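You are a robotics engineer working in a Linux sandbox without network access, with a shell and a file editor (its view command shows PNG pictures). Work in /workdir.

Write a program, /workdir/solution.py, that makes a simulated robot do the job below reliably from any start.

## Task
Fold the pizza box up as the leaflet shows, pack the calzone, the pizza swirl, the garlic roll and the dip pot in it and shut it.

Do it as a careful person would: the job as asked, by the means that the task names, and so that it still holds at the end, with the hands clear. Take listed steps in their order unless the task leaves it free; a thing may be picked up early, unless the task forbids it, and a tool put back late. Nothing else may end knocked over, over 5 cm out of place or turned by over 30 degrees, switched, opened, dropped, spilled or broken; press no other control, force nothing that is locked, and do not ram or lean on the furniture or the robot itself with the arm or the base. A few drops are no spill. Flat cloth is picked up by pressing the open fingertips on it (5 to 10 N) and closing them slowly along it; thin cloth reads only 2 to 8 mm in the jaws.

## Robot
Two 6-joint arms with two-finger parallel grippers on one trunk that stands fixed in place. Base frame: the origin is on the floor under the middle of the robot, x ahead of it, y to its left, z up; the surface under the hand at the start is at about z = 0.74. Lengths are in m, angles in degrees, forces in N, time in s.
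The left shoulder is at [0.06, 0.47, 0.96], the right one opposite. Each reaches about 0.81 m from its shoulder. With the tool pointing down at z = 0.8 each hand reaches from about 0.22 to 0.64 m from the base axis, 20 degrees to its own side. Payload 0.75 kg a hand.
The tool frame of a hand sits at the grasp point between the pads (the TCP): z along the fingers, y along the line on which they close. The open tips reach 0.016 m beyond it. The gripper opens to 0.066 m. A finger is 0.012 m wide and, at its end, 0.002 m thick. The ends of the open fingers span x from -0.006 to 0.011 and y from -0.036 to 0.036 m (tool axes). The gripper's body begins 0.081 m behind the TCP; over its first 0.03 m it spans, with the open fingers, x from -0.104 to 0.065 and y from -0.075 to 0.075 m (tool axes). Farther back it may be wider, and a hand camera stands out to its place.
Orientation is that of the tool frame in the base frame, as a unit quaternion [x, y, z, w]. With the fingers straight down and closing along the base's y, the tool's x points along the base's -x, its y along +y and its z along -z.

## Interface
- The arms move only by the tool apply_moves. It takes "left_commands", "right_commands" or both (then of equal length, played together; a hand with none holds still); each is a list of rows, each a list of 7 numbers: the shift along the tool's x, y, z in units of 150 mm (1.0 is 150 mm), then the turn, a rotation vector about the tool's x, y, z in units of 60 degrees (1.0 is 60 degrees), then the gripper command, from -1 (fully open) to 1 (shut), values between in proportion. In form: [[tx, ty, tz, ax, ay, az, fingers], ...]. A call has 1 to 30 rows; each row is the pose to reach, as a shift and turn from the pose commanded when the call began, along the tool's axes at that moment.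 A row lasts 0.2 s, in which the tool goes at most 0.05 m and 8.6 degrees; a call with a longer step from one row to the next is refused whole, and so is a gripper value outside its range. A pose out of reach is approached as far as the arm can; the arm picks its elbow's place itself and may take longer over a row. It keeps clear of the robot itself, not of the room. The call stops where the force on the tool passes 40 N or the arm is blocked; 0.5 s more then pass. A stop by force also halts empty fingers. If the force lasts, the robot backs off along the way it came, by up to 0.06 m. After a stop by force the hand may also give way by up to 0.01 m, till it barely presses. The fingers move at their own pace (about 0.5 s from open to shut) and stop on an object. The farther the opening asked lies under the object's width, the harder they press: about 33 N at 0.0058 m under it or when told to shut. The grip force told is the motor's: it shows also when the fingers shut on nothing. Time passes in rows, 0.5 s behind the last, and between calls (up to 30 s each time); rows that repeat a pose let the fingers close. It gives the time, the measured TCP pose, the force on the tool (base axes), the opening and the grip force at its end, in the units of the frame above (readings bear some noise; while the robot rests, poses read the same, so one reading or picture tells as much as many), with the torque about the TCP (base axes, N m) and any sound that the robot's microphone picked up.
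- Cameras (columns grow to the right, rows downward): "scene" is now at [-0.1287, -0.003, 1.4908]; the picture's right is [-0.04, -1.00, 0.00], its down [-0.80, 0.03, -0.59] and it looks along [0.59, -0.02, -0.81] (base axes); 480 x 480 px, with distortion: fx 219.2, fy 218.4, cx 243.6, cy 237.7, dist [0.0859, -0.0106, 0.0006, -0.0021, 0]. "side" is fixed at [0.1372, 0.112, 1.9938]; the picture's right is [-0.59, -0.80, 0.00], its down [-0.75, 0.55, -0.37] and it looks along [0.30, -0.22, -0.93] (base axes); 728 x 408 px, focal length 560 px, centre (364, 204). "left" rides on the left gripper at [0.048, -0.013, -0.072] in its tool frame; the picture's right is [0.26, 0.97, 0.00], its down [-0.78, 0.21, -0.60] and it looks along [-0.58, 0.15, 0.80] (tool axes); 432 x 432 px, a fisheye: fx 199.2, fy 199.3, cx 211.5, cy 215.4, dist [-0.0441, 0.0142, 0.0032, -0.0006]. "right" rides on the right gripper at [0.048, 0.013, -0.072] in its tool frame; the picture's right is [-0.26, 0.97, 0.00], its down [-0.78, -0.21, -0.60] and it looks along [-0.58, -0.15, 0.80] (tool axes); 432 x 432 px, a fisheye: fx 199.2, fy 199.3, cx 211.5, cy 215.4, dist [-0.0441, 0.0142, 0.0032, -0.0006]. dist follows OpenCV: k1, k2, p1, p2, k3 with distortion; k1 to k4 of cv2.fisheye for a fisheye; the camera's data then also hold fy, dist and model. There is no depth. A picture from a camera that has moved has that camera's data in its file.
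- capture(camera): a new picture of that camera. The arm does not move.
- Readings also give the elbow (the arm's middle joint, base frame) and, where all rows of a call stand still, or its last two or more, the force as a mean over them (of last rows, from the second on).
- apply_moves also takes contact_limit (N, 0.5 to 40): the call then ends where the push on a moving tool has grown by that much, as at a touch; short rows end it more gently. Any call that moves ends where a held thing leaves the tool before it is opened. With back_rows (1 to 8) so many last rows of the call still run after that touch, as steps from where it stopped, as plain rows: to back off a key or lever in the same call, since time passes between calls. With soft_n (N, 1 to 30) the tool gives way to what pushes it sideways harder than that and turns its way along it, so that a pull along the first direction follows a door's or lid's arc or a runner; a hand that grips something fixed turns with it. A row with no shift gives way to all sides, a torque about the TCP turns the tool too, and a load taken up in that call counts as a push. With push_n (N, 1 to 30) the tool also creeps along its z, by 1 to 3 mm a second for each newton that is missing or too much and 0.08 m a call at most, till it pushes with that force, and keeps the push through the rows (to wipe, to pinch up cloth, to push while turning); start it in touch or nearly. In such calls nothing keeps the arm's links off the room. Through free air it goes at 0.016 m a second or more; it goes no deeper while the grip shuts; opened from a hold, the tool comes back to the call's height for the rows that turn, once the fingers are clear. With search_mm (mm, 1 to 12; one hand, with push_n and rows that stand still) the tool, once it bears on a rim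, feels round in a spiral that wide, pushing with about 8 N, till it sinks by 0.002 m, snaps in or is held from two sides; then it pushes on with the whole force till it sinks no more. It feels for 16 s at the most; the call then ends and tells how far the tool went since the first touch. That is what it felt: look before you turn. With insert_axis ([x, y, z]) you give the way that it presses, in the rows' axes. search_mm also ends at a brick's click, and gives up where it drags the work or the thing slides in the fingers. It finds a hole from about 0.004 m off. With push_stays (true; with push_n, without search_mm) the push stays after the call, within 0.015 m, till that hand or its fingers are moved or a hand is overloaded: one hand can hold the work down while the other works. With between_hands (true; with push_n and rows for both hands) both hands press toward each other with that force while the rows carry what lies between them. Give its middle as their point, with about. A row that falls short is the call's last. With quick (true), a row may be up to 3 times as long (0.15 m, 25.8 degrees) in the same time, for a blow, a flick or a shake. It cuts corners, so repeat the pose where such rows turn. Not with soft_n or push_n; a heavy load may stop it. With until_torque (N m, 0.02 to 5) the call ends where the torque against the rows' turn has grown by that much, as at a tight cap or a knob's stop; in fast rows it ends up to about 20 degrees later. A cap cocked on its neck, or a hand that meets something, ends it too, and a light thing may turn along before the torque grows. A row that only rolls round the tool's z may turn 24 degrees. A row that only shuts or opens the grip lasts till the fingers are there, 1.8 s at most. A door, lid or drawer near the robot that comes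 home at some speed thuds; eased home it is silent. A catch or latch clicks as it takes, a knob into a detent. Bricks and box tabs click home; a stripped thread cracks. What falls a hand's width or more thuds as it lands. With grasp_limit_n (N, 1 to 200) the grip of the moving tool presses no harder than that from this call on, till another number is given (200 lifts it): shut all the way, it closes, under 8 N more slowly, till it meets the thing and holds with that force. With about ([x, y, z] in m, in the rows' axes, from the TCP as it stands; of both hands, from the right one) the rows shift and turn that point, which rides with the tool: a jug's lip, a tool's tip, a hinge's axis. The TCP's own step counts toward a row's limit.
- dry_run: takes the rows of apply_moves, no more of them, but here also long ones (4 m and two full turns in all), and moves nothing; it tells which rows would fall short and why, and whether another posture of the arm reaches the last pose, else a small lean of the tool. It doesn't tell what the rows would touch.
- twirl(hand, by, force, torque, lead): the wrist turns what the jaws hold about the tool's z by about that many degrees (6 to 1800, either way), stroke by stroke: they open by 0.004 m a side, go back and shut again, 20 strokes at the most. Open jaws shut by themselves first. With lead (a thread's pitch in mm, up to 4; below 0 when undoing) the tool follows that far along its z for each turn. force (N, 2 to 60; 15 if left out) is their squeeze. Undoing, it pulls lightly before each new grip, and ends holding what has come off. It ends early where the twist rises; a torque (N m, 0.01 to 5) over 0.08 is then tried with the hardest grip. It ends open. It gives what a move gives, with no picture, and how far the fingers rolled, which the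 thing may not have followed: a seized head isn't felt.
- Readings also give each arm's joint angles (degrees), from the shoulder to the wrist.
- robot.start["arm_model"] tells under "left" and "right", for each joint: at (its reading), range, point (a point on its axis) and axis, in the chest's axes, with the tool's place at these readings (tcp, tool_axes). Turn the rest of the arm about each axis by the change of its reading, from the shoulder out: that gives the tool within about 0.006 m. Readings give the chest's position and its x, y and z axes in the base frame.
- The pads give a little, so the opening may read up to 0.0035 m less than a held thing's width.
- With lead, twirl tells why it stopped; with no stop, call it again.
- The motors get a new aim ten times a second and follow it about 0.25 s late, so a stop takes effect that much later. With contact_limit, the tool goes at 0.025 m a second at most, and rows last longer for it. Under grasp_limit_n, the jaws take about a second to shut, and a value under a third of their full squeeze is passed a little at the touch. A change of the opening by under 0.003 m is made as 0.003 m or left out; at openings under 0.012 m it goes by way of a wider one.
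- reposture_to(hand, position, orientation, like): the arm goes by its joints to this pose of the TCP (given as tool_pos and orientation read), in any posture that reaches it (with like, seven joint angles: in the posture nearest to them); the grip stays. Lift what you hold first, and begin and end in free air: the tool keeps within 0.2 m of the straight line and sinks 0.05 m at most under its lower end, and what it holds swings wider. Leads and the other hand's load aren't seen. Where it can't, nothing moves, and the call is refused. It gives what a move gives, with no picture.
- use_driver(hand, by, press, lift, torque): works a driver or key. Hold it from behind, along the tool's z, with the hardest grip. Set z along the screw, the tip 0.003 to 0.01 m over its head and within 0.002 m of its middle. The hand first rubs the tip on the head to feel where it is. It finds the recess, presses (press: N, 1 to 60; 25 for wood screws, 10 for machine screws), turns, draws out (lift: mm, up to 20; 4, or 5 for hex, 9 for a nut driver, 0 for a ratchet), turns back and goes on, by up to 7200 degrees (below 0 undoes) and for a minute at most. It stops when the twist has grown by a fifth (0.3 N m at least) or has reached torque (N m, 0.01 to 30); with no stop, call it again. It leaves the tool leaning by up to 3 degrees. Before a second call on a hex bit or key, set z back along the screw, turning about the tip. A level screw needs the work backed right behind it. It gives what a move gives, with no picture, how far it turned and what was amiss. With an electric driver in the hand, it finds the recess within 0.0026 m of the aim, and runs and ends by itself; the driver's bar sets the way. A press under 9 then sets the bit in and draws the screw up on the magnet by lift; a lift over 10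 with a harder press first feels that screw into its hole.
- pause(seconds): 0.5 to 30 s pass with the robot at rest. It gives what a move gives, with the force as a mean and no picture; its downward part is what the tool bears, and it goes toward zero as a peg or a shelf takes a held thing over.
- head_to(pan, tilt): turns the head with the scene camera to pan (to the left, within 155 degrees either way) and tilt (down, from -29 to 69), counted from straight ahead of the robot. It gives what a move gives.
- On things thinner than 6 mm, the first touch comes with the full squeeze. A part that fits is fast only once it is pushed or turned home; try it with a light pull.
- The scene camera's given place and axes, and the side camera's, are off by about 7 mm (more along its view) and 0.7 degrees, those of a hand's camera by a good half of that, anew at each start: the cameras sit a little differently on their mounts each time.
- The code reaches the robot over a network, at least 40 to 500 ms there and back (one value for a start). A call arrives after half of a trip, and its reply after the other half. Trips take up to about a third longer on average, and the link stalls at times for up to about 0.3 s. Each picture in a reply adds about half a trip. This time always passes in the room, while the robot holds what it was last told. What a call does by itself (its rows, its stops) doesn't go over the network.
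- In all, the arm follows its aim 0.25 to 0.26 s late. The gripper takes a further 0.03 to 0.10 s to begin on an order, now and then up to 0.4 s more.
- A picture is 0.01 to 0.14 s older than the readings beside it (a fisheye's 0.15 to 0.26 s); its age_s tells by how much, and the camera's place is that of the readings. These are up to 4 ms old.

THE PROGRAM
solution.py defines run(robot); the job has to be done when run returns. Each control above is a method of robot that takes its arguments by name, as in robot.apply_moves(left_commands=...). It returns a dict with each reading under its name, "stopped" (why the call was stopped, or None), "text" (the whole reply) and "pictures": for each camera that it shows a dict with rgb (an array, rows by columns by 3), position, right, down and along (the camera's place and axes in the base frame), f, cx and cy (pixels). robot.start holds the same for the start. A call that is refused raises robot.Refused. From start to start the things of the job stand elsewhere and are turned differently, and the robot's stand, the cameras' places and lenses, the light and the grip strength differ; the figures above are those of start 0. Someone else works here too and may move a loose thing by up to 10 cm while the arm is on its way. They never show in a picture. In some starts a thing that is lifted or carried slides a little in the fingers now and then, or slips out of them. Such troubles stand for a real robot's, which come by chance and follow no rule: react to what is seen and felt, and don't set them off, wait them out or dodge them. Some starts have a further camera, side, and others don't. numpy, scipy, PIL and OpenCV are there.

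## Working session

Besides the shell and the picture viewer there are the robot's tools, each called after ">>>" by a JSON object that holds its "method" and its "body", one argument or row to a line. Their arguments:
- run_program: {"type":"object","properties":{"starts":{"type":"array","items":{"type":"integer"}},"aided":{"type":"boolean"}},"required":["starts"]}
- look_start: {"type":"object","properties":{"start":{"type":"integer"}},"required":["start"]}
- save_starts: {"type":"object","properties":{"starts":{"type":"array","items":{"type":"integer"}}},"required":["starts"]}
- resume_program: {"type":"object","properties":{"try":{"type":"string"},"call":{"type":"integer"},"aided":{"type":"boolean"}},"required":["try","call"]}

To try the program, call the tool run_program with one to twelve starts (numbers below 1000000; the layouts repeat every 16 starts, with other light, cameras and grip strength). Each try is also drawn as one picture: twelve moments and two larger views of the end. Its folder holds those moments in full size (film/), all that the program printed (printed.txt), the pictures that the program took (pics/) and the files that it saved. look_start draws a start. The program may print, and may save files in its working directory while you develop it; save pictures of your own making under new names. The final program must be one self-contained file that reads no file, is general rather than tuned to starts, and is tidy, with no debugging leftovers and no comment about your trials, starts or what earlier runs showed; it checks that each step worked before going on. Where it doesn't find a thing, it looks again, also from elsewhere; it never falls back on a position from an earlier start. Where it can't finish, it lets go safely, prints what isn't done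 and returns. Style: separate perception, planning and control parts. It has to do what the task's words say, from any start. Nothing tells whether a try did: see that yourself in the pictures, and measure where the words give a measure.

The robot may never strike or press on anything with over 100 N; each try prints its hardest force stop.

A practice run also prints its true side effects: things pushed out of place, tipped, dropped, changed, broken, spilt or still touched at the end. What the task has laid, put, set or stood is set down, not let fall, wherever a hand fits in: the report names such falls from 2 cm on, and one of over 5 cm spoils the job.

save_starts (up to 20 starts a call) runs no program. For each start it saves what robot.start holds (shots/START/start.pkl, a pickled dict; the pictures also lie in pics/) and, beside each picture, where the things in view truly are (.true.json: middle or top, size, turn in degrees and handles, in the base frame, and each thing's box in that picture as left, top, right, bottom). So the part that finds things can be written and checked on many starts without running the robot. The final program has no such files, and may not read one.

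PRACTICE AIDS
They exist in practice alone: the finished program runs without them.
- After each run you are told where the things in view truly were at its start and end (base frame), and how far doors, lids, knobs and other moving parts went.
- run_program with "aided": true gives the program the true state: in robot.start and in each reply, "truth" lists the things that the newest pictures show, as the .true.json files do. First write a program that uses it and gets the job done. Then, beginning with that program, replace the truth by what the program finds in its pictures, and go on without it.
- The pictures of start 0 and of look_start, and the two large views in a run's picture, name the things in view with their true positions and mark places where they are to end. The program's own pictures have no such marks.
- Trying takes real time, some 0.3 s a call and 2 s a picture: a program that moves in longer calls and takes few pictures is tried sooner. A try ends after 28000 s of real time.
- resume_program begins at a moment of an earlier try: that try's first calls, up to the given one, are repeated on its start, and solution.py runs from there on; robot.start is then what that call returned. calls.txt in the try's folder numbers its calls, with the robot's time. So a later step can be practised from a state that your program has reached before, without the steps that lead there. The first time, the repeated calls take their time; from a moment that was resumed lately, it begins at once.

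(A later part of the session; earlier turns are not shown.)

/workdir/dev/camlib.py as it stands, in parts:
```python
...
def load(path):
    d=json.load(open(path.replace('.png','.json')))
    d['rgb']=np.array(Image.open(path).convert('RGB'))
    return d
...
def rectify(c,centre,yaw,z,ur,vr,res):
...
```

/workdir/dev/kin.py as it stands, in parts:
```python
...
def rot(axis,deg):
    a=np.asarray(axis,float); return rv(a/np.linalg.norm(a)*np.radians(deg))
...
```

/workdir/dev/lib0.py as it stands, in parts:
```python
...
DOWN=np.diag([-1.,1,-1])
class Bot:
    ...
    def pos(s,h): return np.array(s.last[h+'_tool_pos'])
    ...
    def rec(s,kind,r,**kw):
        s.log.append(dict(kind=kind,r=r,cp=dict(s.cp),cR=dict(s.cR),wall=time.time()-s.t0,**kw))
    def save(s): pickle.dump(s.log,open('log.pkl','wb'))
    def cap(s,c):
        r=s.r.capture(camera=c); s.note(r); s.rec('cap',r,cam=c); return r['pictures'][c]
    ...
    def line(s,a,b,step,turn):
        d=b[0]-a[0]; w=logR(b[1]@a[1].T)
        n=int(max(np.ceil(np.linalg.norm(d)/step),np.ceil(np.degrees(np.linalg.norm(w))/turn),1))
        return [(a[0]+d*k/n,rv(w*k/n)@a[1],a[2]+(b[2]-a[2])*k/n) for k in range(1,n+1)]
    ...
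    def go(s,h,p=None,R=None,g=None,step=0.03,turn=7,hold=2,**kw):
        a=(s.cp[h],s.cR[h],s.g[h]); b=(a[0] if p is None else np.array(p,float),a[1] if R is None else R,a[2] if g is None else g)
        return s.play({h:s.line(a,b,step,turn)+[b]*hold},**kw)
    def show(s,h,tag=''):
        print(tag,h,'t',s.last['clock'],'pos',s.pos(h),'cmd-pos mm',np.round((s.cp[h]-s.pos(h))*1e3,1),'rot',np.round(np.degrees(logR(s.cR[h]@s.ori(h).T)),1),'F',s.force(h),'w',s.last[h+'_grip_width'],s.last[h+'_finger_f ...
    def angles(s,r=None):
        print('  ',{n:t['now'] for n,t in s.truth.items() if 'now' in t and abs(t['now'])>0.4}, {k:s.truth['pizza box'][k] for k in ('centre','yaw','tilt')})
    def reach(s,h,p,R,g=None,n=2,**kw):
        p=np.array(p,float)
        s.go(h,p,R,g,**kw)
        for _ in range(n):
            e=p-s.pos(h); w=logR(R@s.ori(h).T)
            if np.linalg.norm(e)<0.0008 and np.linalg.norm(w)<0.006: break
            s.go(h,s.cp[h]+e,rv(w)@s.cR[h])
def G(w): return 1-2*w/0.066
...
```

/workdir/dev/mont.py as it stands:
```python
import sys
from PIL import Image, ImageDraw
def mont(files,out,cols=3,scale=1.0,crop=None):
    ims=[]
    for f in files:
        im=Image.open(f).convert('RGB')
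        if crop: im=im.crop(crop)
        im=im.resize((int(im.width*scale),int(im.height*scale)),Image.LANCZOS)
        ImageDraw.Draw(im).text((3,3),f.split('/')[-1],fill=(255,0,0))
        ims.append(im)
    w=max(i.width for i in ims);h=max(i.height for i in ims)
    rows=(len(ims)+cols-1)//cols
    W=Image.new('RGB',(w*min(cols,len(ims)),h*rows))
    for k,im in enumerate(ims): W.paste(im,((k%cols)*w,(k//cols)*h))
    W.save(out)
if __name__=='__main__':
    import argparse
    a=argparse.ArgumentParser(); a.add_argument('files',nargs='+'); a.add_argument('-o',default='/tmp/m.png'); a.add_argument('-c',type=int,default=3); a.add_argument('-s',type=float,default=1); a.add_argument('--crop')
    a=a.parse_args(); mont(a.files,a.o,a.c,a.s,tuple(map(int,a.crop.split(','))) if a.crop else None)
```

>>> {"method": "run_program", "body": {
  "starts": [2],
  "aided": true
}}

```text
start 2: the program ran to its end; ended at 220 s after 161 calls; force stops 0; side effects: none; picture: runs/005_start2/film.png
truly, at the start (base frame, m): pizza box middle [0.405, -0.221, 0.741], turned -179.0 degrees; calzone middle [0.265, 0.125, 0.762], turned -87.0 degrees; pizza box inside top [0.406, -0.222, 0.743], turned -179.0 degrees; pizza swirl middle [0.345, 0.121, 0.76], turned -53.0 degrees; garlic roll middle [0.425, 0.118, 0.762], turned -93.0 degrees; dip pot middle [0.503, 0.114, 0.762], turned -83.0 degrees; pizza box right front ear middle [0.287, -0.101, 0.741], turned to -0.0 degrees (shut 90.0, open 0.0); pizza box front wall middle [0.402, -0.1, 0.741], turned to -0.0 degrees (shut 90.0, open 0.0); pizza box wall top middle [0.402, -0.073, 0.741], turned to -0.0 degrees (shut 90.0, open 0.0); pizza box inner wall middle [0.401, -0.046, 0.741], turned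 to 0.0 degrees (shut 90.0, open 0.0); pizza box right side middle [0.29, -0.224, 0.741], turned to 0.0 degrees (shut 90.0, open 0.0); pizza box left front ear middle [0.518, -0.095, 0.741], turned to -0.0 degrees (shut 90.0, open 0.0); cooling board middle [0.385, 0.12, 0.745], turned -93.0 degrees; pizza box left side middle [0.521, -0.218, 0.741], turned to 0.0 degrees (shut 90.0, open 0.0); pizza box right back ear middle [0.293, -0.344, 0.741], turned to 0.0 degrees (shut 90.0, open 0.0); pizza box back wall middle [0.409, -0.341, 0.741], turned to -0.0 degrees (shut 90.0, open 0.0)
truly, at the end (base frame, m): pizza box middle [0.494, -0.216, 0.741], turned -179.0 degrees; calzone middle [0.265, 0.125, 0.762], turned -87.0 degrees; pizza box inside top [0.494, -0.218, 0.743], turned -179.0 degrees; pizza swirl middle [0.345, 0.121, 0.76], turned -53.0 degrees; garlic roll middle [0.425, 0.118, 0.762], turned -93.0 degrees; dip pot middle [0.503, 0.114, 0.762], turned -83.0 degrees; pizza box right side middle [0.378, -0.218, 0.743], turned to 3.2 degrees (shut 90.0, open 0.0); pizza box right back ear middle [0.38, -0.338, 0.743], turned to 0.5 degrees (shut 90.0, open 0.0); pizza box right front ear middle [0.377, -0.096, 0.743], turned to 0.4 degrees (shut 90.0, open 0.0); pizza box back wall middle [0.495, -0.337, 0.741], turned to -0.0 degrees (shut 90.0, open 0.0); pizza box front wall middle [0.492, -0.096, 0.742], turned to 0.3 degrees (shut 90.0, open 0.0); cooling board middle [0.385, 0.12, 0.745], turned -93.0 degrees; pizza box wall top middle [0.492, -0.068, 0.742], turned to -0.1 degrees (shut 90.0, open 0.0); pizza box inner wall middle [0.491, -0.041, 0.742], turned to 0.0 degrees (shut 90.0, open 0.0); pizza box right lid wing middle [0.391, -0.457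, 0.742], turned to 0.5 degrees (shut 90.0, open 0.0); pizza box left side middle [0.609, -0.215, 0.742], turned to 0.0 degrees (shut 90.0, open 0.0)
truly, parts that move: pizza box right front ear turns from 90 (shut) to 0 (open) degrees: -0 at the start, -0 to 0.5 on the way, 0.4 at the end; pizza box front wall turns from 90 (shut) to 0 (open) degrees: -0 at the start, -0 to 0.6 on the way, 0.3 at the end; pizza box wall top turns from 90 (shut) to 0 (open) degrees: -0 at the start, -0.1 to 0.1 on the way, -0.1 at the end; pizza box inner wall turns from 90 (shut) to 0 (open) degrees: 0 at the start, 0 to 0.1 on the way, 0 at the end; pizza box right side turns from 90 (shut) to 0 (open) degrees: 0 at the start, 0 to 11.2 on the way, 3.2 at the end; pizza box left front ear turns from 90 (shut) to 0 (open) degrees: -0 at the start, -0 to 0.1 on the way, 0 at the end; pizza box left side turns from 90 (shut) to 0 (open) degrees: 0 at the start, 0 to 0.3 on the way, 0 at the end; pizza box right back ear turns from 90 (shut) to 0 (open) degrees: 0 at the start, 0 to 0.5 on the way, 0.5 at the end
r': 0.5} {'centre': [0.431, -0.226, 0.741], 'yaw': 178.0, 'tilt': 0}
over30 right t 154.6 pos [ 0.3478 -0.2283  0.7609] cmd-pos mm [ 2.3 -3.5 -2.2] rot [-0.3  0.3 -0.1] F [-8.5 -5.1  2.4] w 0.0 5.7 
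   {'right side': 2.8, 'right lid wing': 0.5, 'left back ear': 0.5} {'centre': [0.431, -0.226, 0.741], 'yaw': 178.0, 'tilt': 0}
released right t 158.8 pos [ 0.3337 -0.2342  0.8068] cmd-pos mm [3.4 2.1 5.4] rot [ 0.1 -0.9  0.2] F [ 0.24 -0.71 -5.43] w 0.066 0.0 
   {'right side': 3.0, 'right lid wing': 0.5, 'left back ear': 0.5} {'centre': [0.452, -0.224, 0.741], 'yaw': 178.0, 'tilt': 0}
pinched right t 169.6 pos [ 0.3566 -0.227   0.7648] cmd-pos mm [ 1.1 -3.1 -2.9] rot [-0.6  0.2 -0. ] F [-4.59 -2.88  2.65] w 0.0059 0.0 
   {'right side': 3.0, 'right lid wing': 0.5, 'left back ear': 0.5} {'centre': [0.452, -0.224, 0.741], 'yaw': 178.0, 'tilt': 0}
over40 right t 174.2 pos [ 0.3729 -0.2274  0.758 ] cmd-pos mm [ 1.5 -2.3 -2.2] rot [-0.5  0.3 -0.2] F [-9.2 -4.7  4.1] w 0.0 5.7 
   {'right side': 3.0, 'right lid wing': 0.5, 'left back ear': 0.5} {'centre': [0.452, -0.224, 0.741], 'yaw': 178.0, 'tilt': 0}
released right t 178.7 pos [ 0.3535 -0.2313  0.8064] cmd-pos mm [4.2 1.2 5.5] rot [ 0.1 -0.9 -0.2] F [ 0.69  0.82 -5.09] w 0.0657 0.2 
   {'right side': 3.1, 'right back ear': 0.5, 'right lid wing': 0.5, 'left back ear': 0.5} {'centre': [0.473, -0.22, 0.741], 'yaw': 179.0, 'tilt': 0}
pinched right t 188.5 pos [ 0.3769 -0.2249  0.7638] cmd-pos mm [ 2.1 -1.4 -2.1] rot [-0.4 -0.1 -0.3] F [-5.47 -3.47  2.33] w 0.0 9.9 
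   {'right side': 3.1, 'right back ear': 0.5, 'right lid wing': 0.5, 'left back ear': 0.5} {'centre': [0.473, -0.22, 0.741], 'yaw': 179.0, 'tilt': 0}
over50 right t 194.1 pos [ 0.3971 -0.2222  0.7546] cmd-pos mm [ 1.8 -3.6 -2.2] rot [-0.3  0.1 -0.3] F [-11.3  -6.    4.9] w 0.0 10.3 
   {'right side': 3.1, 'right back ear': 0.5, 'right lid wing': 0.5} {'centre': [0.473, -0.22, 0.741], 'yaw': 179.0, 'tilt': 0}
released right t 198.9 pos [ 0.3748 -0.226   0.8058] cmd-pos mm [ 4.2 -0.3  5.9] rot [ 0.1 -0.9 -0.4] F [ 2.85  1.64 -4.91] w 0.0657 0.1 
   {'right side': 3.2, 'right back ear': 0.5, 'right lid wing': 0.5} {'centre': [0.494, -0.216, 0.741], 'yaw': -179.0, 'tilt': 0}
later right t 219.8 pos [ 0.3764 -0.2254  0.8087] cmd-pos mm [ 2.6 -0.9  3. ] rot [-0.1 -0.6 -0.3] F [ 2.48  1.76 -3.96] w 0.0657 0.1 
   {'right side': 3.2, 'right back ear': 0.5, 'right lid wing': 0.5} {'centre': [0.494, -0.216, 0.741], 'yaw': -179.0, 'tilt': 0}
wall 150.66312551498413
```

```bash
cd /workdir; cut -c1-200 runs/005_start2/printed.txt | head -56
```

```text
down right t 19.6 pos [ 0.2913 -0.2248  0.7577] cmd-pos mm [-2.7 -4.2 -7.5] rot [-0.8  0.3 -0. ] F [-0.88 -1.68 14.03] w 0.066 0.0 
closed right t 25.9 pos [ 0.2882 -0.2246  0.7575] cmd-pos mm [ 0.4 -4.4 -7.3] rot [-0.6  0.1 -0.4] F [-4.95 -3.96 17.72] w 0.0595 5.2 
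   {} {'centre': [0.404, -0.22, 0.741], 'yaw': -178.0, 'tilt': 0}
rot8 right t 27.7 pos [ 0.2963 -0.224   0.7611] cmd-pos mm [-5.2 -4.9 -7.6] rot [-1.1  1.1  0. ] F [-2.78 -3.06 10.47] w 0.042 0.6 
   {} {'centre': [0.401, -0.22, 0.741], 'yaw': -178.0, 'tilt': 0}
rot15 right t 29.4 pos [ 0.2987 -0.2239  0.7629] cmd-pos mm [-5.1 -5.  -6.8] rot [-0.9  1.2  0.1] F [-2.18 -2.68  7.34] w 0.0393 0.3 
   {} {'centre': [0.4, -0.22, 0.741], 'yaw': -178.0, 'tilt': 0}
rot20 right t 31.1 pos [ 0.2999 -0.2237  0.7642] cmd-pos mm [-4.3 -5.1 -6.4] rot [-1.1  1.   0.3] F [-2.97 -2.62  7.01] w 0.0391 0.2 
   {} {'centre': [0.399, -0.22, 0.741], 'yaw': -178.0, 'tilt': 0}
released right t 34.6 pos [ 0.2913 -0.2275  0.8064] cmd-pos mm [ 4.3 -1.3  4.4] rot [ 0.1 -0.6 -0.5] F [-0.53  0.51 -4.94] w 0.066 0.1 
   {} {'centre': [0.406, -0.219, 0.742], 'yaw': -178.0, 'tilt': 0}
down right t 47.1 pos [ 0.2926 -0.2224  0.7578] cmd-pos mm [-3.5 -3.  -7. ] rot [-0.8  0.6  0. ] F [-0.92 -2.26 10.5 ] w 0.066 0.1 
closed right t 53.4 pos [ 0.2913 -0.2218  0.7576] cmd-pos mm [-2.2 -3.6 -6.8] rot [-0.6  0.6 -0.2] F [-2.21 -3.2  13.18] w 0.0562 5.4 
   {} {'centre': [0.404, -0.218, 0.741], 'yaw': -178.0, 'tilt': 0}
rot10 right t 55.3 pos [ 0.2947 -0.2215  0.7626] cmd-pos mm [-2.4 -3.8 -7.7] rot [-0.9  0.9 -0.2] F [-4.9  -4.28 10.86] w 0.0554 7.3 
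   {'right side': 11.2} {'centre': [0.404, -0.218, 0.741], 'yaw': -178.0, 'tilt': 0}
rot20 right t 57.8 pos [ 0.3002 -0.2211  0.7648] cmd-pos mm [-4.1 -4.1 -6.4] rot [-1.1  0.9  0. ] F [-1.99 -2.71  8.13] w 0.0398 0.4 
   {'right side': 2.6} {'centre': [0.399, -0.218, 0.741], 'yaw': -177.0, 'tilt': 0}
rot30 right t 59.7 pos [ 0.303  -0.2211  0.767 ] cmd-pos mm [-2.6 -4.  -5.8] rot [-1.   0.6  0.3] F [-3.93 -2.84  6.49] w 0.0396 0.1 
   {'right side': 2.6} {'centre': [0.397, -0.218, 0.741], 'yaw': -177.0, 'tilt': 0}
rot40 right t 61.6 pos [ 0.3069 -0.2207  0.7688] cmd-pos mm [-1.7 -4.3 -5.7] rot [-0.8  0.6  0.3] F [-4.56 -2.9   6.4 ] w 0.0395 0.1 
   {'right side': 2.6} {'centre': [0.397, -0.218, 0.741], 'yaw': -177.0, 'tilt': 0}
rot50 right t 63.5 pos [ 0.3113 -0.2212  0.7694] cmd-pos mm [-1.  -3.7 -5.2] rot [-0.7  0.6  0.2] F [-4.22 -2.26  6.97] w 0.0394 0.1 
   {'right side': 2.6} {'centre': [0.396, -0.218, 0.741], 'yaw': -177.0, 'tilt': 0}
released right t 67.0 pos [ 0.309  -0.2223  0.8119] cmd-pos mm [ 1.3 -2.6  5.3] rot [-0.5 -0.3 -0.1] F [ 8.08  5.51 -6.07] w 0.066 0.1 
   {'front wall': 0.6, 'right side': 2.7, 'back wall': -3.4} {'centre': [0.403, -0.22, 0.78], 'yaw': -177.0, 'tilt': 4}
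down right t 80.5 pos [ 0.2604 -0.2236  0.7576] cmd-pos mm [-2.3 -4.7 -6.9] rot [-0.9  0.5 -0.4] F [-1.39 -1.47 13.37] w 0.0659 0.0 
closed right t 86.8 pos [ 0.2577 -0.2236  0.7574] cmd-pos mm [ 0.4 -4.7 -6.7] rot [-0.8  0.4 -0.4] F [-3.62 -1.6  17.89] w 0.0595 5.0 
   {'right front ear': 0.5, 'right lid wing': 0.5} {'centre': [0.401, -0.219, 0.742], 'yaw': 180.0, 'tilt': 0}
rot20 right t 89.3 pos [ 0.269  -0.2233  0.7647] cmd-pos mm [-3.9 -4.8 -6.4] rot [-1.2  1.1 -0. ] F [-2.34 -2.55  7.76] w 0.0406 0.4 
   {'right front ear': 0.5, 'right lid wing': 0.5} {'centre': [0.396, -0.218, 0.742], 'yaw': -180.0, 'tilt': 0}
rot40 right t 91.9 pos [ 0.2757 -0.2239  0.7688] cmd-pos mm [-1.5 -4.  -5.8] rot [-0.9  0.7  0.2] F [-3.81 -2.24  7.27] w 0.04 0.0 
   {'right front ear': 0.5, 'right side': 0.5, 'right lid wing': 0.5} {'centre': [0.394, -0.219, 0.742], 'yaw': -179.0, 'tilt': 1}
rot55 right t 94.0 pos [ 0.2831 -0.2235  0.7699] cmd-pos mm [-1.2 -4.2 -5.5] rot [-0.8  0.4 -0.2] F [-4.84 -2.32  7.18] w 0.04 0.0 
   {'right front ear': 0.5, 'right side': 0.5, 'right lid wing': 0.5} {'centre': [0.394, -0.219, 0.742], 'yaw': -179.0, 'tilt': 1}
released right t 97.4 pos [ 0.2804 -0.225   0.813 ] cmd-pos mm [ 1.5 -2.7  4.4] rot [-0.3 -0.3 -0.4] F [ 6.98  5.58 -6.09] w 0.066 0.0 
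   {'right front ear': 0.5, 'front wall': 0.5, 'back wall': -2.8, 'right lid wing': 0.5} {'centre': [0.398, -0.222, 0.762], 'yaw': -180.0, 'tilt': 7}
pinched right t 109.5 pos [ 0.3112 -0.2314  0.7648] cmd-pos mm [ 1.1 -2.7 -2.8] rot [-0.6  0.2 -0. ] F [-4.04 -2.98  2.58] w 0.016 0.1 
   {'right side': 2.9, 'right lid wing': 0.5} {'centre': [0.405, -0.226, 0.742], 'yaw': 180.0, 'tilt': 0}
over0 right t 109.5 pos [ 0.3112 -0.2314  0.7648] cmd-pos mm [ 1.1 -2.7 -2.8] rot [-0.6  0.2 -0. ] F [-4.04 -2.98  2.58] w 0.016 0.1 
   {'right side': 2.9, 'right lid wing': 0.5} {'centre': [0.405, -0.226, 0.742], 'yaw': 180.0, 'tilt': 0}
released right t 114.2 pos [ 0.3082 -0.2354  0.8077] cmd-pos mm [4.1 1.3 4.3] rot [ 0.3 -0.8 -0.1] F [-0.83 -0.46 -5.36] w 0.066 0.1 
   {'right side': 2.9, 'right lid wing': 0.5} {'centre': [0.405, -0.226, 0.742], 'yaw': 180.0, 'tilt': 0}
pinched right t 122.6 pos [ 0.3103 -0.2293  0.7651] cmd-pos mm [-0.4 -2.4 -2.8] rot [-0.7  0.2 -0.3] F [-4.19 -2.88  2.61] w 0.0 5.1 
   {'right side': 2.9, 'right lid wing': 0.5} {'centre': [0.405, -0.226, 0.742], 'yaw': 180.0, 'tilt': 0}
over10 right t 123.9 pos [ 0.3122 -0.2299  0.765 ] cmd-pos mm [ 2.2 -1.7 -3.1] rot [-0.4  0.5 -0.2] F [-5.3 -4.1  3. ] w 0.0 5.5 
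   {'right side': 2.9, 'right lid wing': 0.5} {'centre': [0.405, -0.226, 0.742], 'yaw': 180.0, 'tilt': 0}
released right t 127.5 pos [ 0.3068 -0.2336  0.8076] cmd-pos mm [3.1 1.9 4.7] rot [ 0.3 -0.9 -0.1] F [-0.23 -0.17 -5.2 ] w 0.066 0.2 
   {'right side': 2.7, 'right lid wing': 0.5} {'centre': [0.414, -0.226, 0.741], 'yaw': 179.0, 'tilt': 0}
pinched right t 136.7 pos [ 0.3192 -0.2282  0.7664] cmd-pos mm [ 0.7 -3.3 -2.3] rot [-0.6  0.1 -0.2] F [-5.38 -3.99  2.88] w 0.016 0.0 
   {'right side': 2.7, 'right lid wing': 0.5} {'centre': [0.414, -0.226, 0.741], 'yaw': 179.0, 'tilt': 0}
over20 right t 139.2 pos [ 0.3272 -0.2288  0.7653] cmd-pos mm [ 1.6 -2.5 -2.8] rot [-0.3  0.3  0.2] F [-6.8 -3.1  2.7] w 0.0 5.4 
   {'right side': 2.7, 'right lid wing': 0.5, 'left back ear': 0.5} {'centre': [0.414, -0.226, 0.741], 'yaw': 179.0, 'tilt': 0}
released right t 143.1 pos [ 0.3169 -0.2333  0.8097] cmd-pos mm [3.  1.8 4.4] rot [ 0.3 -1.  -0.2] F [ 0.18 -0.6  -5.23] w 0.066 0.0 
   {'right side': 2.8, 'right lid wing': 0.5, 'left back ear': 0.5} {'centre': [0.431, -0.226, 0.741], 'yaw': 178.0, 'tilt': 0}
pinched right t 151.0 pos [ 0.335  -0.2307  0.7648] cmd-pos mm [ 2.1 -1.4 -2.6] rot [-0.5 -0.  -0.1] F [-5.45 -4.47  2.67] w 0.016 0.1 
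```

```bash
cd /workdir; F=($(ls runs/005_start2/pics/*_right.png)); G=($(ls runs/005_start2/pics/*_left.png)); python3 dev/mont.py ${F[1]} ${F[6]} ${F[7]} ${F[11]} ${F[12]} ${G[4]} -c 3 -s 1.3
```

```text
(no output)
```

View /tmp/m.png

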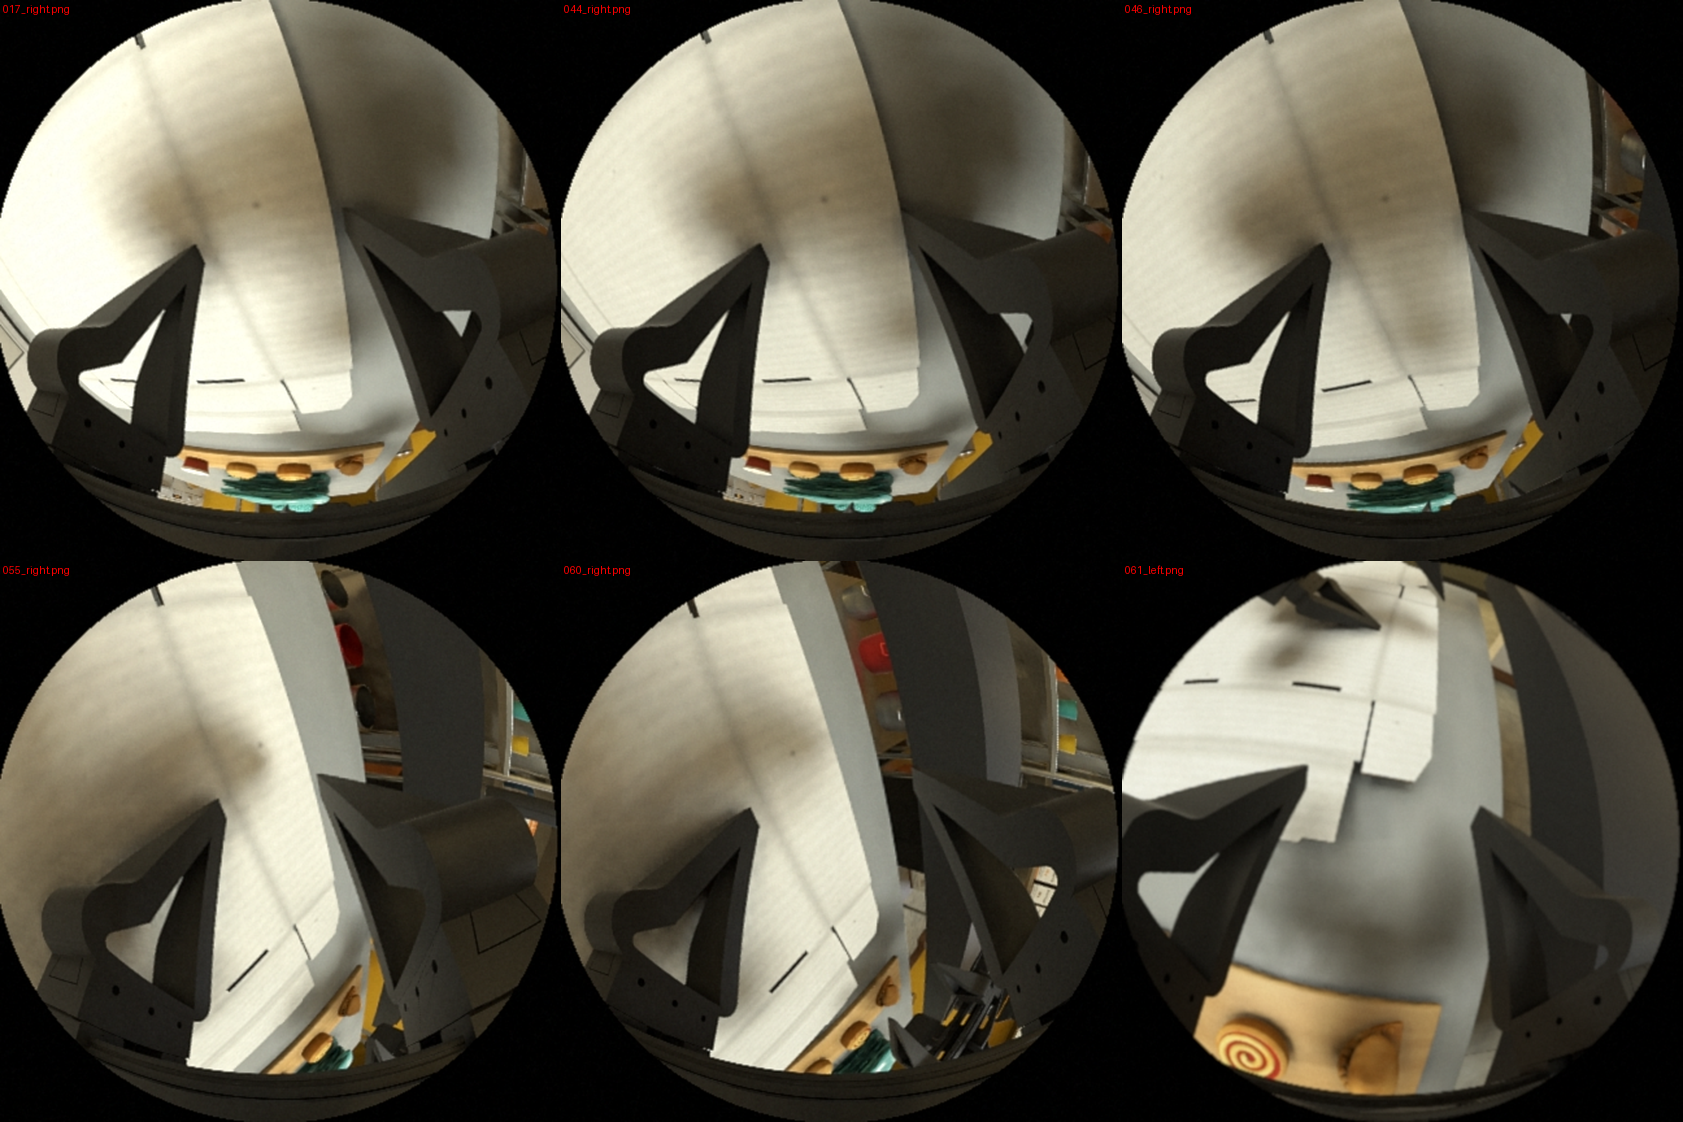

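```bash
cd /workdir; python3 - <<'EOF'
import sys; sys.path.insert(0,'dev')
from camlib import *
import cv2
out=[]
for s in (2,0):
  row=[]
  for z in (0.74,0.833):
    cam=load(f'shots/{s}/pics/000_side.png')
    im=rectify(cam,(0,0),0,z,(0.0,0.9),(-0.75,0.35),0.0013).copy()
    for x in np.arange(0,0.9,0.1): cv2.line(im,(0,int((0.9-x)/0.0013)),(2000,int((0.9-x)/0.0013)),(255,0,0),1); cv2.putText(im,f'{x:.1f}',(2,int((0.9-x)/0.0013)-2),0,0.4,(255,255,0))
    for y in np.arange(-0.7,0.35,0.1): cv2.line(im,(int((0.35-y)/0.0013),0),(int((0.35-y)/0.0013),2000),(255,0,0),1); cv2.putText(im,f'{y:.1f}',(int((0.35-y)/0.0013),12),0,0.4,(255,255,0))
    row.append(im)
  out.append(np.hstack(row))
Image.fromarray(np.vstack(out)).save('/tmp/m.png')
EOF
cat > solution.py <<'EOF'
import sys; sys.path.insert(0,'/workdir/dev')
from lib0 import *
import flatfit
def run(robot):
    b=Bot(robot); b.rec('start',robot.start)
    Rb=rot(Z,1.4)
    def W(u,v,w): return np.r_[b.truth['pizza box']['centre'][:2],0.740]+Rb@np.array([u,v,w])*1e-3
    def look(h,tag):
        b.show(h,tag); b.cap(h); b.angles()
    def down(h,lim=5):
        f0=None
        for k in range(15):
            z=b.pos(h)[2]
            b.go(h,b.cp[h]-Z*0.0015,hold=1)
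            b.show(h,' d')
            if k>1 and b.last[h+'_ft_force'][2]>lim and z-b.pos(h)[2]<0.0006: break
    # left scoops the inner wall without a hold
    h='left'
    R=Rb@rot(X,-38)@DOWN
    tipL=np.array([0,0.033,0.016])
    b.go('right',[0.4,-0.3,0.85],rot(Z,90)@DOWN)
    b.reach(h,W(0,212,40)-R@tipL,R); b.reach(h,W(0,212,12)-R@tipL,R); down(h); look(h,'down')
    for k in range(3):
        b.go(h,b.cp[h]-Rb@Y*0.008,step=0.004); look(h,'push')
    b.go(h,b.cp[h]+Rb@Y*0.012,step=0.004); look(h,'back')
    R2=rot(Z,90)@DOWN
    b.reach('right',W(0,0,40),R2,g=1); b.reach('right',W(0,0,26),R2); down('right'); look('right','hold')
    for k in range(5):
        b.go(h,b.cp[h]-Rb@Y*0.006,step=0.003); look(h,'push')
    for k in range(3):
        b.go(h,b.cp[h]+Z*0.006-Rb@Y*0.002,step=0.003); look(h,'up')
    b.cap('right')
    b.save(); print('wall',time.time()-b.t0)
EOF
```

```text
(no output)
```

View /tmp/m.png

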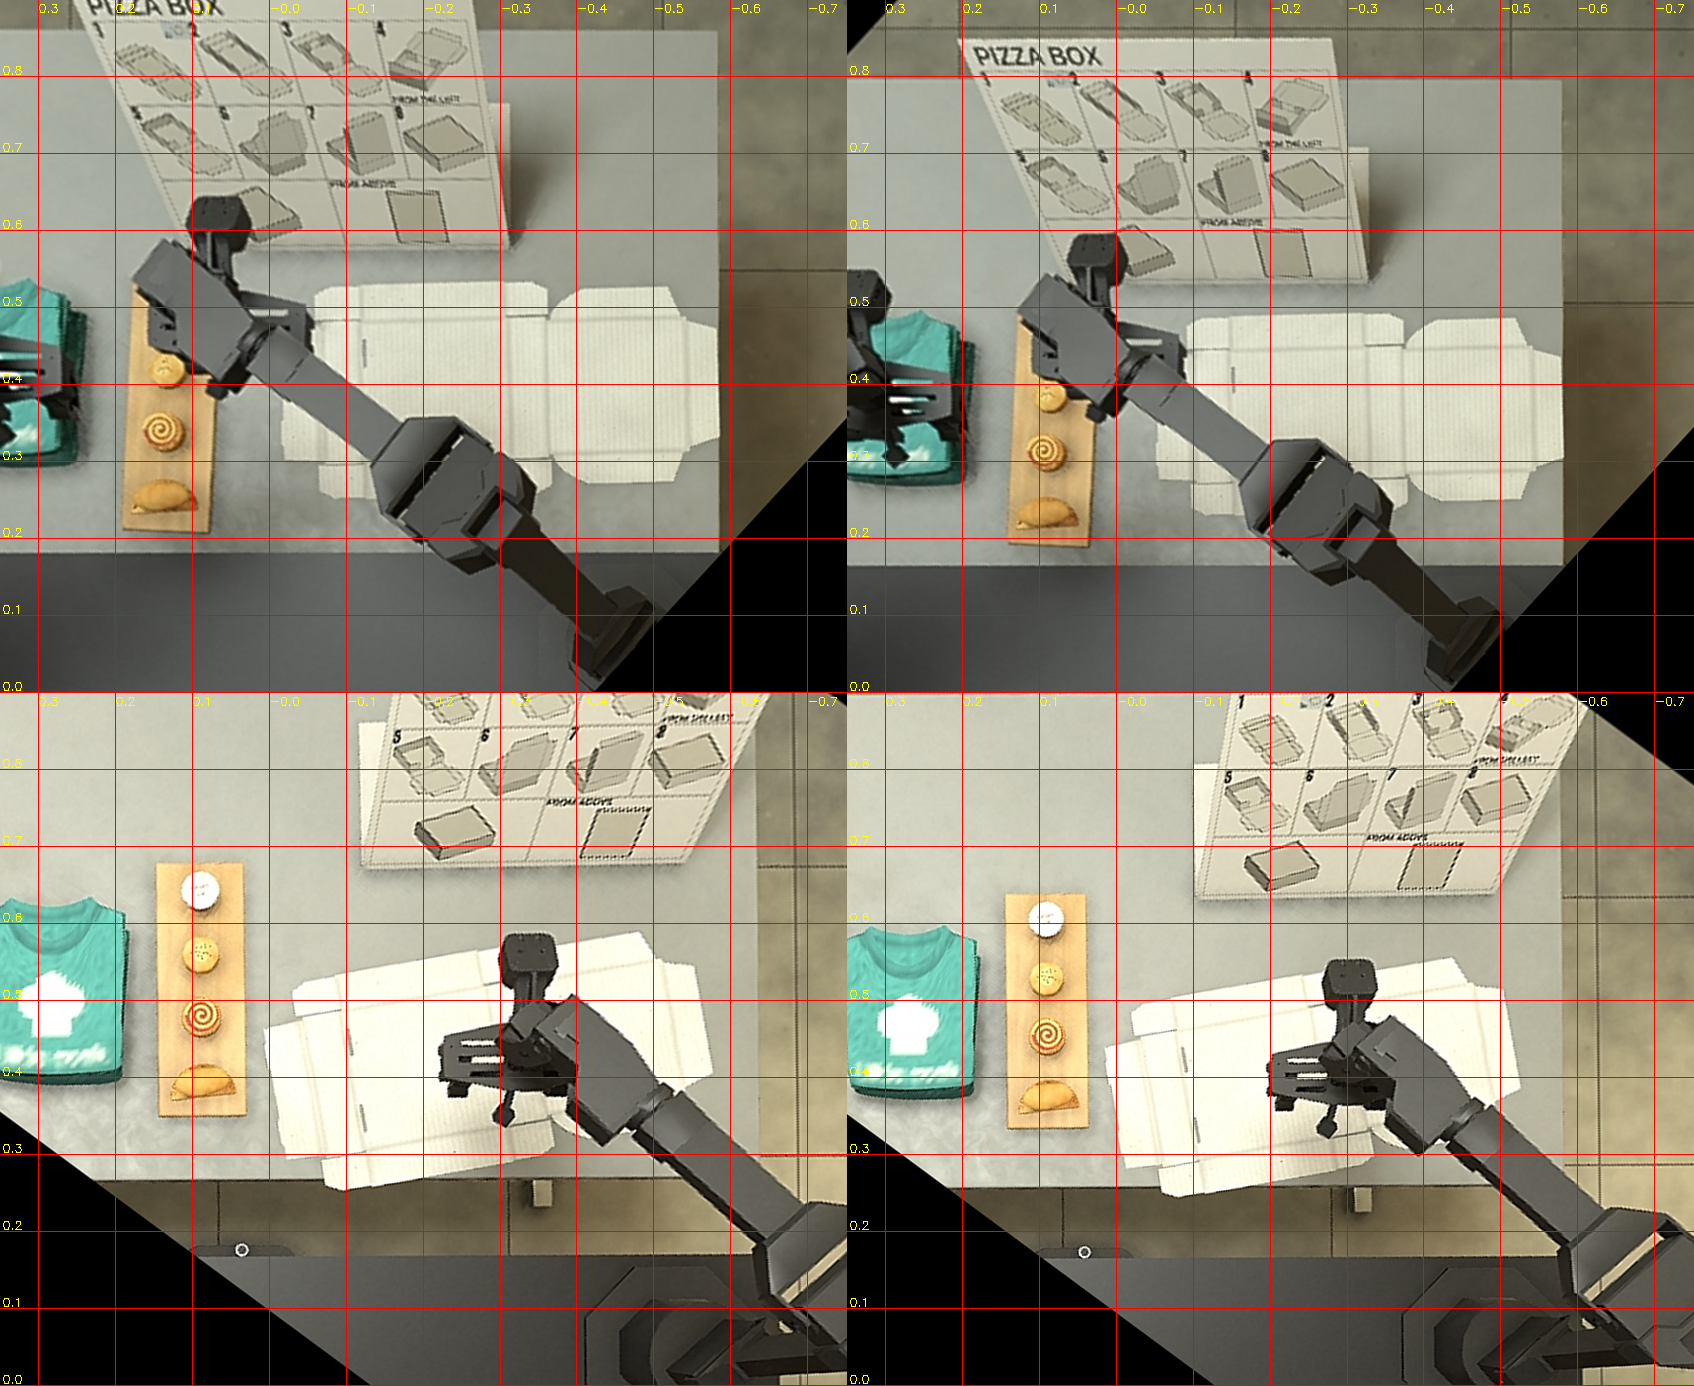

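>>> {"method": "run_program", "body": {
  "starts": [2],
  "aided": true
}}

```text
start 2: the program ran to its end; ended at 54 s after 50 calls; force stops 0; side effects: pizza box is still touched; pizza box inner is still touched; picture: runs/006_start2/film.png
truly, at the start (base frame, m): pizza box middle [0.405, -0.221, 0.741], turned -179.0 degrees; calzone middle [0.265, 0.125, 0.762], turned -87.0 degrees; pizza box inside top [0.406, -0.222, 0.743], turned -179.0 degrees; pizza swirl middle [0.345, 0.121, 0.76], turned -53.0 degrees; garlic roll middle [0.425, 0.118, 0.762], turned -93.0 degrees; dip pot middle [0.503, 0.114, 0.762], turned -83.0 degrees; pizza box right front ear middle [0.287, -0.101, 0.741], turned to -0.0 degrees (shut 90.0, open 0.0); pizza box front wall middle [0.402, -0.1, 0.741], turned to -0.0 degrees (shut 90.0, open 0.0); pizza box wall top middle [0.402, -0.073, 0.741], turned to -0.0 degrees (shut 90.0, open 0.0); pizza box inner wall middle [0.401, -0.046, 0.741], turned to 0.0 degrees (shut 90.0, open 0.0); pizza box right side middle [0.29, -0.224, 0.741], turned to 0.0 degrees (shut 90.0, open 0.0); pizza box left front ear middle [0.518, -0.095, 0.741], turned to -0.0 degrees (shut 90.0, open 0.0); cooling board middle [0.385, 0.12, 0.745], turned -93.0 degrees; pizza box left side middle [0.521, -0.218, 0.741], turned to 0.0 degrees (shut 90.0, open 0.0); pizza box right back ear middle [0.293, -0.344, 0.741], turned to 0.0 degrees (shut 90.0, open 0.0); pizza box back wall middle [0.409, -0.341, 0.741], turned to -0.0 degrees (shut 90.0, open 0.0)
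truly, at the end (base frame, m): pizza box middle [0.408, -0.238, 0.741], turned -180.0 degrees; calzone middle [0.265, 0.125, 0.762], turned -87.0 degrees; pizza box inside top [0.408, -0.24, 0.743], turned -180.0 degrees; pizza swirl middle [0.345, 0.121, 0.76], turned -53.0 degrees; garlic roll middle [0.425, 0.118, 0.762], turned -93.0 degrees; dip pot middle [0.503, 0.114, 0.762], turned -83.0 degrees; pizza box inner wall middle [0.407, -0.063, 0.743], turned to 0.0 degrees (shut 90.0, open 0.0); pizza box wall top middle [0.407, -0.09, 0.743], turned to 0.2 degrees (shut 90.0, open 0.0); pizza box front wall middle [0.407, -0.117, 0.742], turned to 1.3 degrees (shut 90.0, open 0.0); pizza box right side middle [0.292, -0.239, 0.741], turned to 0.0 degrees (shut 90.0, open 0.0); pizza box left side middle [0.524, -0.237, 0.742], turned to 0.0 degrees (shut 90.0, open 0.0); pizza box back wall middle [0.409, -0.359, 0.741], turned to 0.0 degrees (shut 90.0, open 0.0); pizza box left front ear middle [0.523, -0.115, 0.742], turned to 0.0 degrees (shut 90.0, open 0.0); pizza box right front ear middle [0.292, -0.116, 0.742], turned to 0.0 degrees (shut 90.0, open 0.0); pizza box right back ear middle [0.293, -0.359, 0.742], turned to 0.0 degrees (shut 90.0, open 0.0); pizza box left back ear middle [0.524, -0.357, 0.742], turned to 0.0 degrees (shut 90.0, open 0.0)
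truly, parts that move: pizza box right front ear turns from 90 (shut) to 0 (open) degrees: -0 at the start, -0 to -0 on the way, 0 at the end; pizza box front wall turns from 90 (shut) to 0 (open) degrees: -0 at the start, -0 to 1.3 on the way, 1.3 at the end; pizza box wall top turns from 90 (shut) to 0 (open) degrees: -0 at the start, -0 to 0.2 on the way, 0.2 at the end; pizza box inner wall turns from 90 (shut) to 0 (open) degrees: 0 at the start, 0 to 0 on the way, 0 at the end; pizza box right side turns from 90 (shut) to 0 (open) degrees: 0 at the start, 0 to 0 on the way, 0 at the end; pizza box left front ear turns from 90 (shut) to 0 (open) degrees: -0 at the start, -0 to -0 on the way, 0 at the end; pizza box left side turns from 90 (shut) to 0 (open) degrees: 0 at the start, 0 to 0 on the way, 0 at the end; pizza box right back ear turns from 90 (shut) to 0 (open) degrees: 0 at the start, 0 to 0 on the way, 0 at the end
229, 0.742], 'yaw': -178.0, 'tilt': 0}
 d right t 35.1 pos [ 0.4042 -0.2285  0.764 ] cmd-pos mm [-2.1 -4.7 -5.3] rot [-1.1  0.4  0.2] F [-0.2  0.   3. ] w 0.0 22.3 
 d right t 36.2 pos [ 0.4047 -0.2283  0.763 ] cmd-pos mm [-2.6 -4.9 -5.8] rot [-1.1  0.4  0.2] F [1.2 0.8 2.9] w 0.0 22.2 
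 d right t 37.3 pos [ 0.4041 -0.2286  0.7606] cmd-pos mm [-2.  -4.6 -4.9] rot [-1.1  0.3  0.2] F [0.1 0.8 3.6] w 0.0 22.2 
 d right t 38.4 pos [ 0.4042 -0.2288  0.7594] cmd-pos mm [-2.1 -4.4 -5.2] rot [-1.1  0.4  0.2] F [ 1.3 -0.1  4.9] w 0.0 21.4 
 d right t 39.4 pos [ 0.4042 -0.2288  0.7593] cmd-pos mm [-2.1 -4.4 -6.6] rot [-1.1  0.4  0.2] F [0.2 0.4 6.5] w 0.0 22.2 
hold right t 39.4 pos [ 0.4042 -0.2288  0.7593] cmd-pos mm [-2.1 -4.4 -6.6] rot [-1.1  0.4  0.2] F [0.2 0.4 6.5] w 0.0 22.2 
   {} {'centre': [0.405, -0.229, 0.741], 'yaw': -178.0, 'tilt': 0}
push left t 41.2 pos [ 0.4027 -0.0426  0.7775] cmd-pos mm [-1.  -0.9 -3.8] rot [0.2 0.  0. ] F [-7.78  9.38  4.37] w 0.0659 0.0 
   {} {'centre': [0.405, -0.229, 0.741], 'yaw': -178.0, 'tilt': 0}
push left t 42.9 pos [ 0.4049 -0.0465  0.7775] cmd-pos mm [-3.1 -3.  -3.8] rot [ 0.1 -0.3 -0.2] F [-8.98 12.96  6.84] w 0.066 0.1 
   {} {'centre': [0.405, -0.229, 0.741], 'yaw': -178.0, 'tilt': 0}
push left t 44.6 pos [ 0.4086 -0.0505  0.7773] cmd-pos mm [-6.6 -5.  -3.6] rot [-0.  -0.  -0.5] F [-9.23 14.57  7.12] w 0.066 0.1 
   {} {'centre': [0.406, -0.231, 0.741], 'yaw': -179.0, 'tilt': 0}
push left t 46.4 pos [ 0.4121 -0.0543  0.7775] cmd-pos mm [-10.   -7.2  -3.8] rot [-0.1  0.  -0.7] F [-9.3  15.76  7.84] w 0.066 0.0 
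   {} {'centre': [0.407, -0.235, 0.741], 'yaw': -179.0, 'tilt': 0}
push left t 48.1 pos [ 0.4146 -0.0573  0.7774] cmd-pos mm [-12.3 -10.2  -3.7] rot [-0.1  0.  -1. ] F [-9.1  16.97  7.8 ] w 0.066 0.1 
   {} {'centre': [0.408, -0.238, 0.741], 'yaw': -180.0, 'tilt': 0}
up left t 50.0 pos [ 0.4146 -0.0577  0.7773] cmd-pos mm [-12.3 -11.8   2.4] rot [-0.6 -0.2 -1. ] F [-8.89 16.33  4.49] w 0.066 0.0 
   {} {'centre': [0.408, -0.238, 0.741], 'yaw': -180.0, 'tilt': 0}
up left t 51.9 pos [ 0.4142 -0.0581  0.7787] cmd-pos mm [-11.8 -13.4   7. ] rot [-0.9 -0.5 -1. ] F [-8.01 15.42  2.42] w 0.066 0.1 
   {'front wall': 0.7} {'centre': [0.408, -0.238, 0.741], 'yaw': -180.0, 'tilt': 0}
up left t 53.9 pos [ 0.4136 -0.0585  0.7798] cmd-pos mm [-11.2 -15.   11.9] rot [-1.3 -0.6 -1.1] F [-4.57 11.37 -0.53] w 0.066 0.0 
   {'front wall': 1.3} {'centre': [0.408, -0.238, 0.741], 'yaw': -180.0, 'tilt': 0}
wall 41.49665570259094
```

```bash
cd /workdir; cat > solution.py <<'EOF'
import sys; sys.path.insert(0,'/workdir/dev')
from lib0 import *
import flatfit
def run(robot):
    b=Bot(robot); b.rec('start',robot.start)
    def RB(): return rot(Z,b.truth['pizza box']['yaw']+180)
    def W(u,v,w): return np.r_[b.truth['pizza box']['centre'][:2],0.740]+RB()@np.array([u,v,w])*1e-3
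    h='right'
    def look(tag):
        b.show(h,tag); b.cap(h); b.angles()
    def touch(d=0.02,lim=4):
        b.go(h,b.cp[h]-Z*d,step=0.002,hold=0,contact_limit=lim); b.show(h,'touch')
    R=RB()@rot(Z,90)@DOWN
    b.reach(h,W(-40,-60,32),R,g=G(0.05)); touch()
    b.go(h,hold=4,push_n=4); b.show(h,'push')
    b.go(h,b.cp[h]-X*0.04,step=0.005,push_n=4); look('dragged')
    b.go(h,b.cp[h]+Z*0.05); look('up')
    R=RB()@rot(Y,-15)@rot(Z,90)@DOWN
    tipB=np.array([0,-0.033,0.016])
    b.reach(h,W(-82,20,30)-R@tipB,R,g=-1); look('over'); b.reach(h,W(-82,20,10)-R@tipB,R); touch()
    b.go(h,hold=3,push_n=3); b.show(h,'push')
    b.go(h,g=G(0.056),hold=3); look('closed')
    piv=b.cp[h]+R@np.array([0,-0.028,0.016]); p0=b.cp[h]; R0=b.cR[h]
    for a in (15,30,45):
        Q=rot(RB()@Y,a)
        b.go(h,piv+Q@(p0-piv),Q@R0,g=G(0.05),turn=5); look(f'rot{a}')
    b.go(h,b.cp[h]+Z*0.012,hold=0)
    b.go(h,b.cp[h]+Z*0.05,g=-1); look('released')
    b.save(); print('wall',time.time()-b.t0)
EOF
```

```text
(no output)
```

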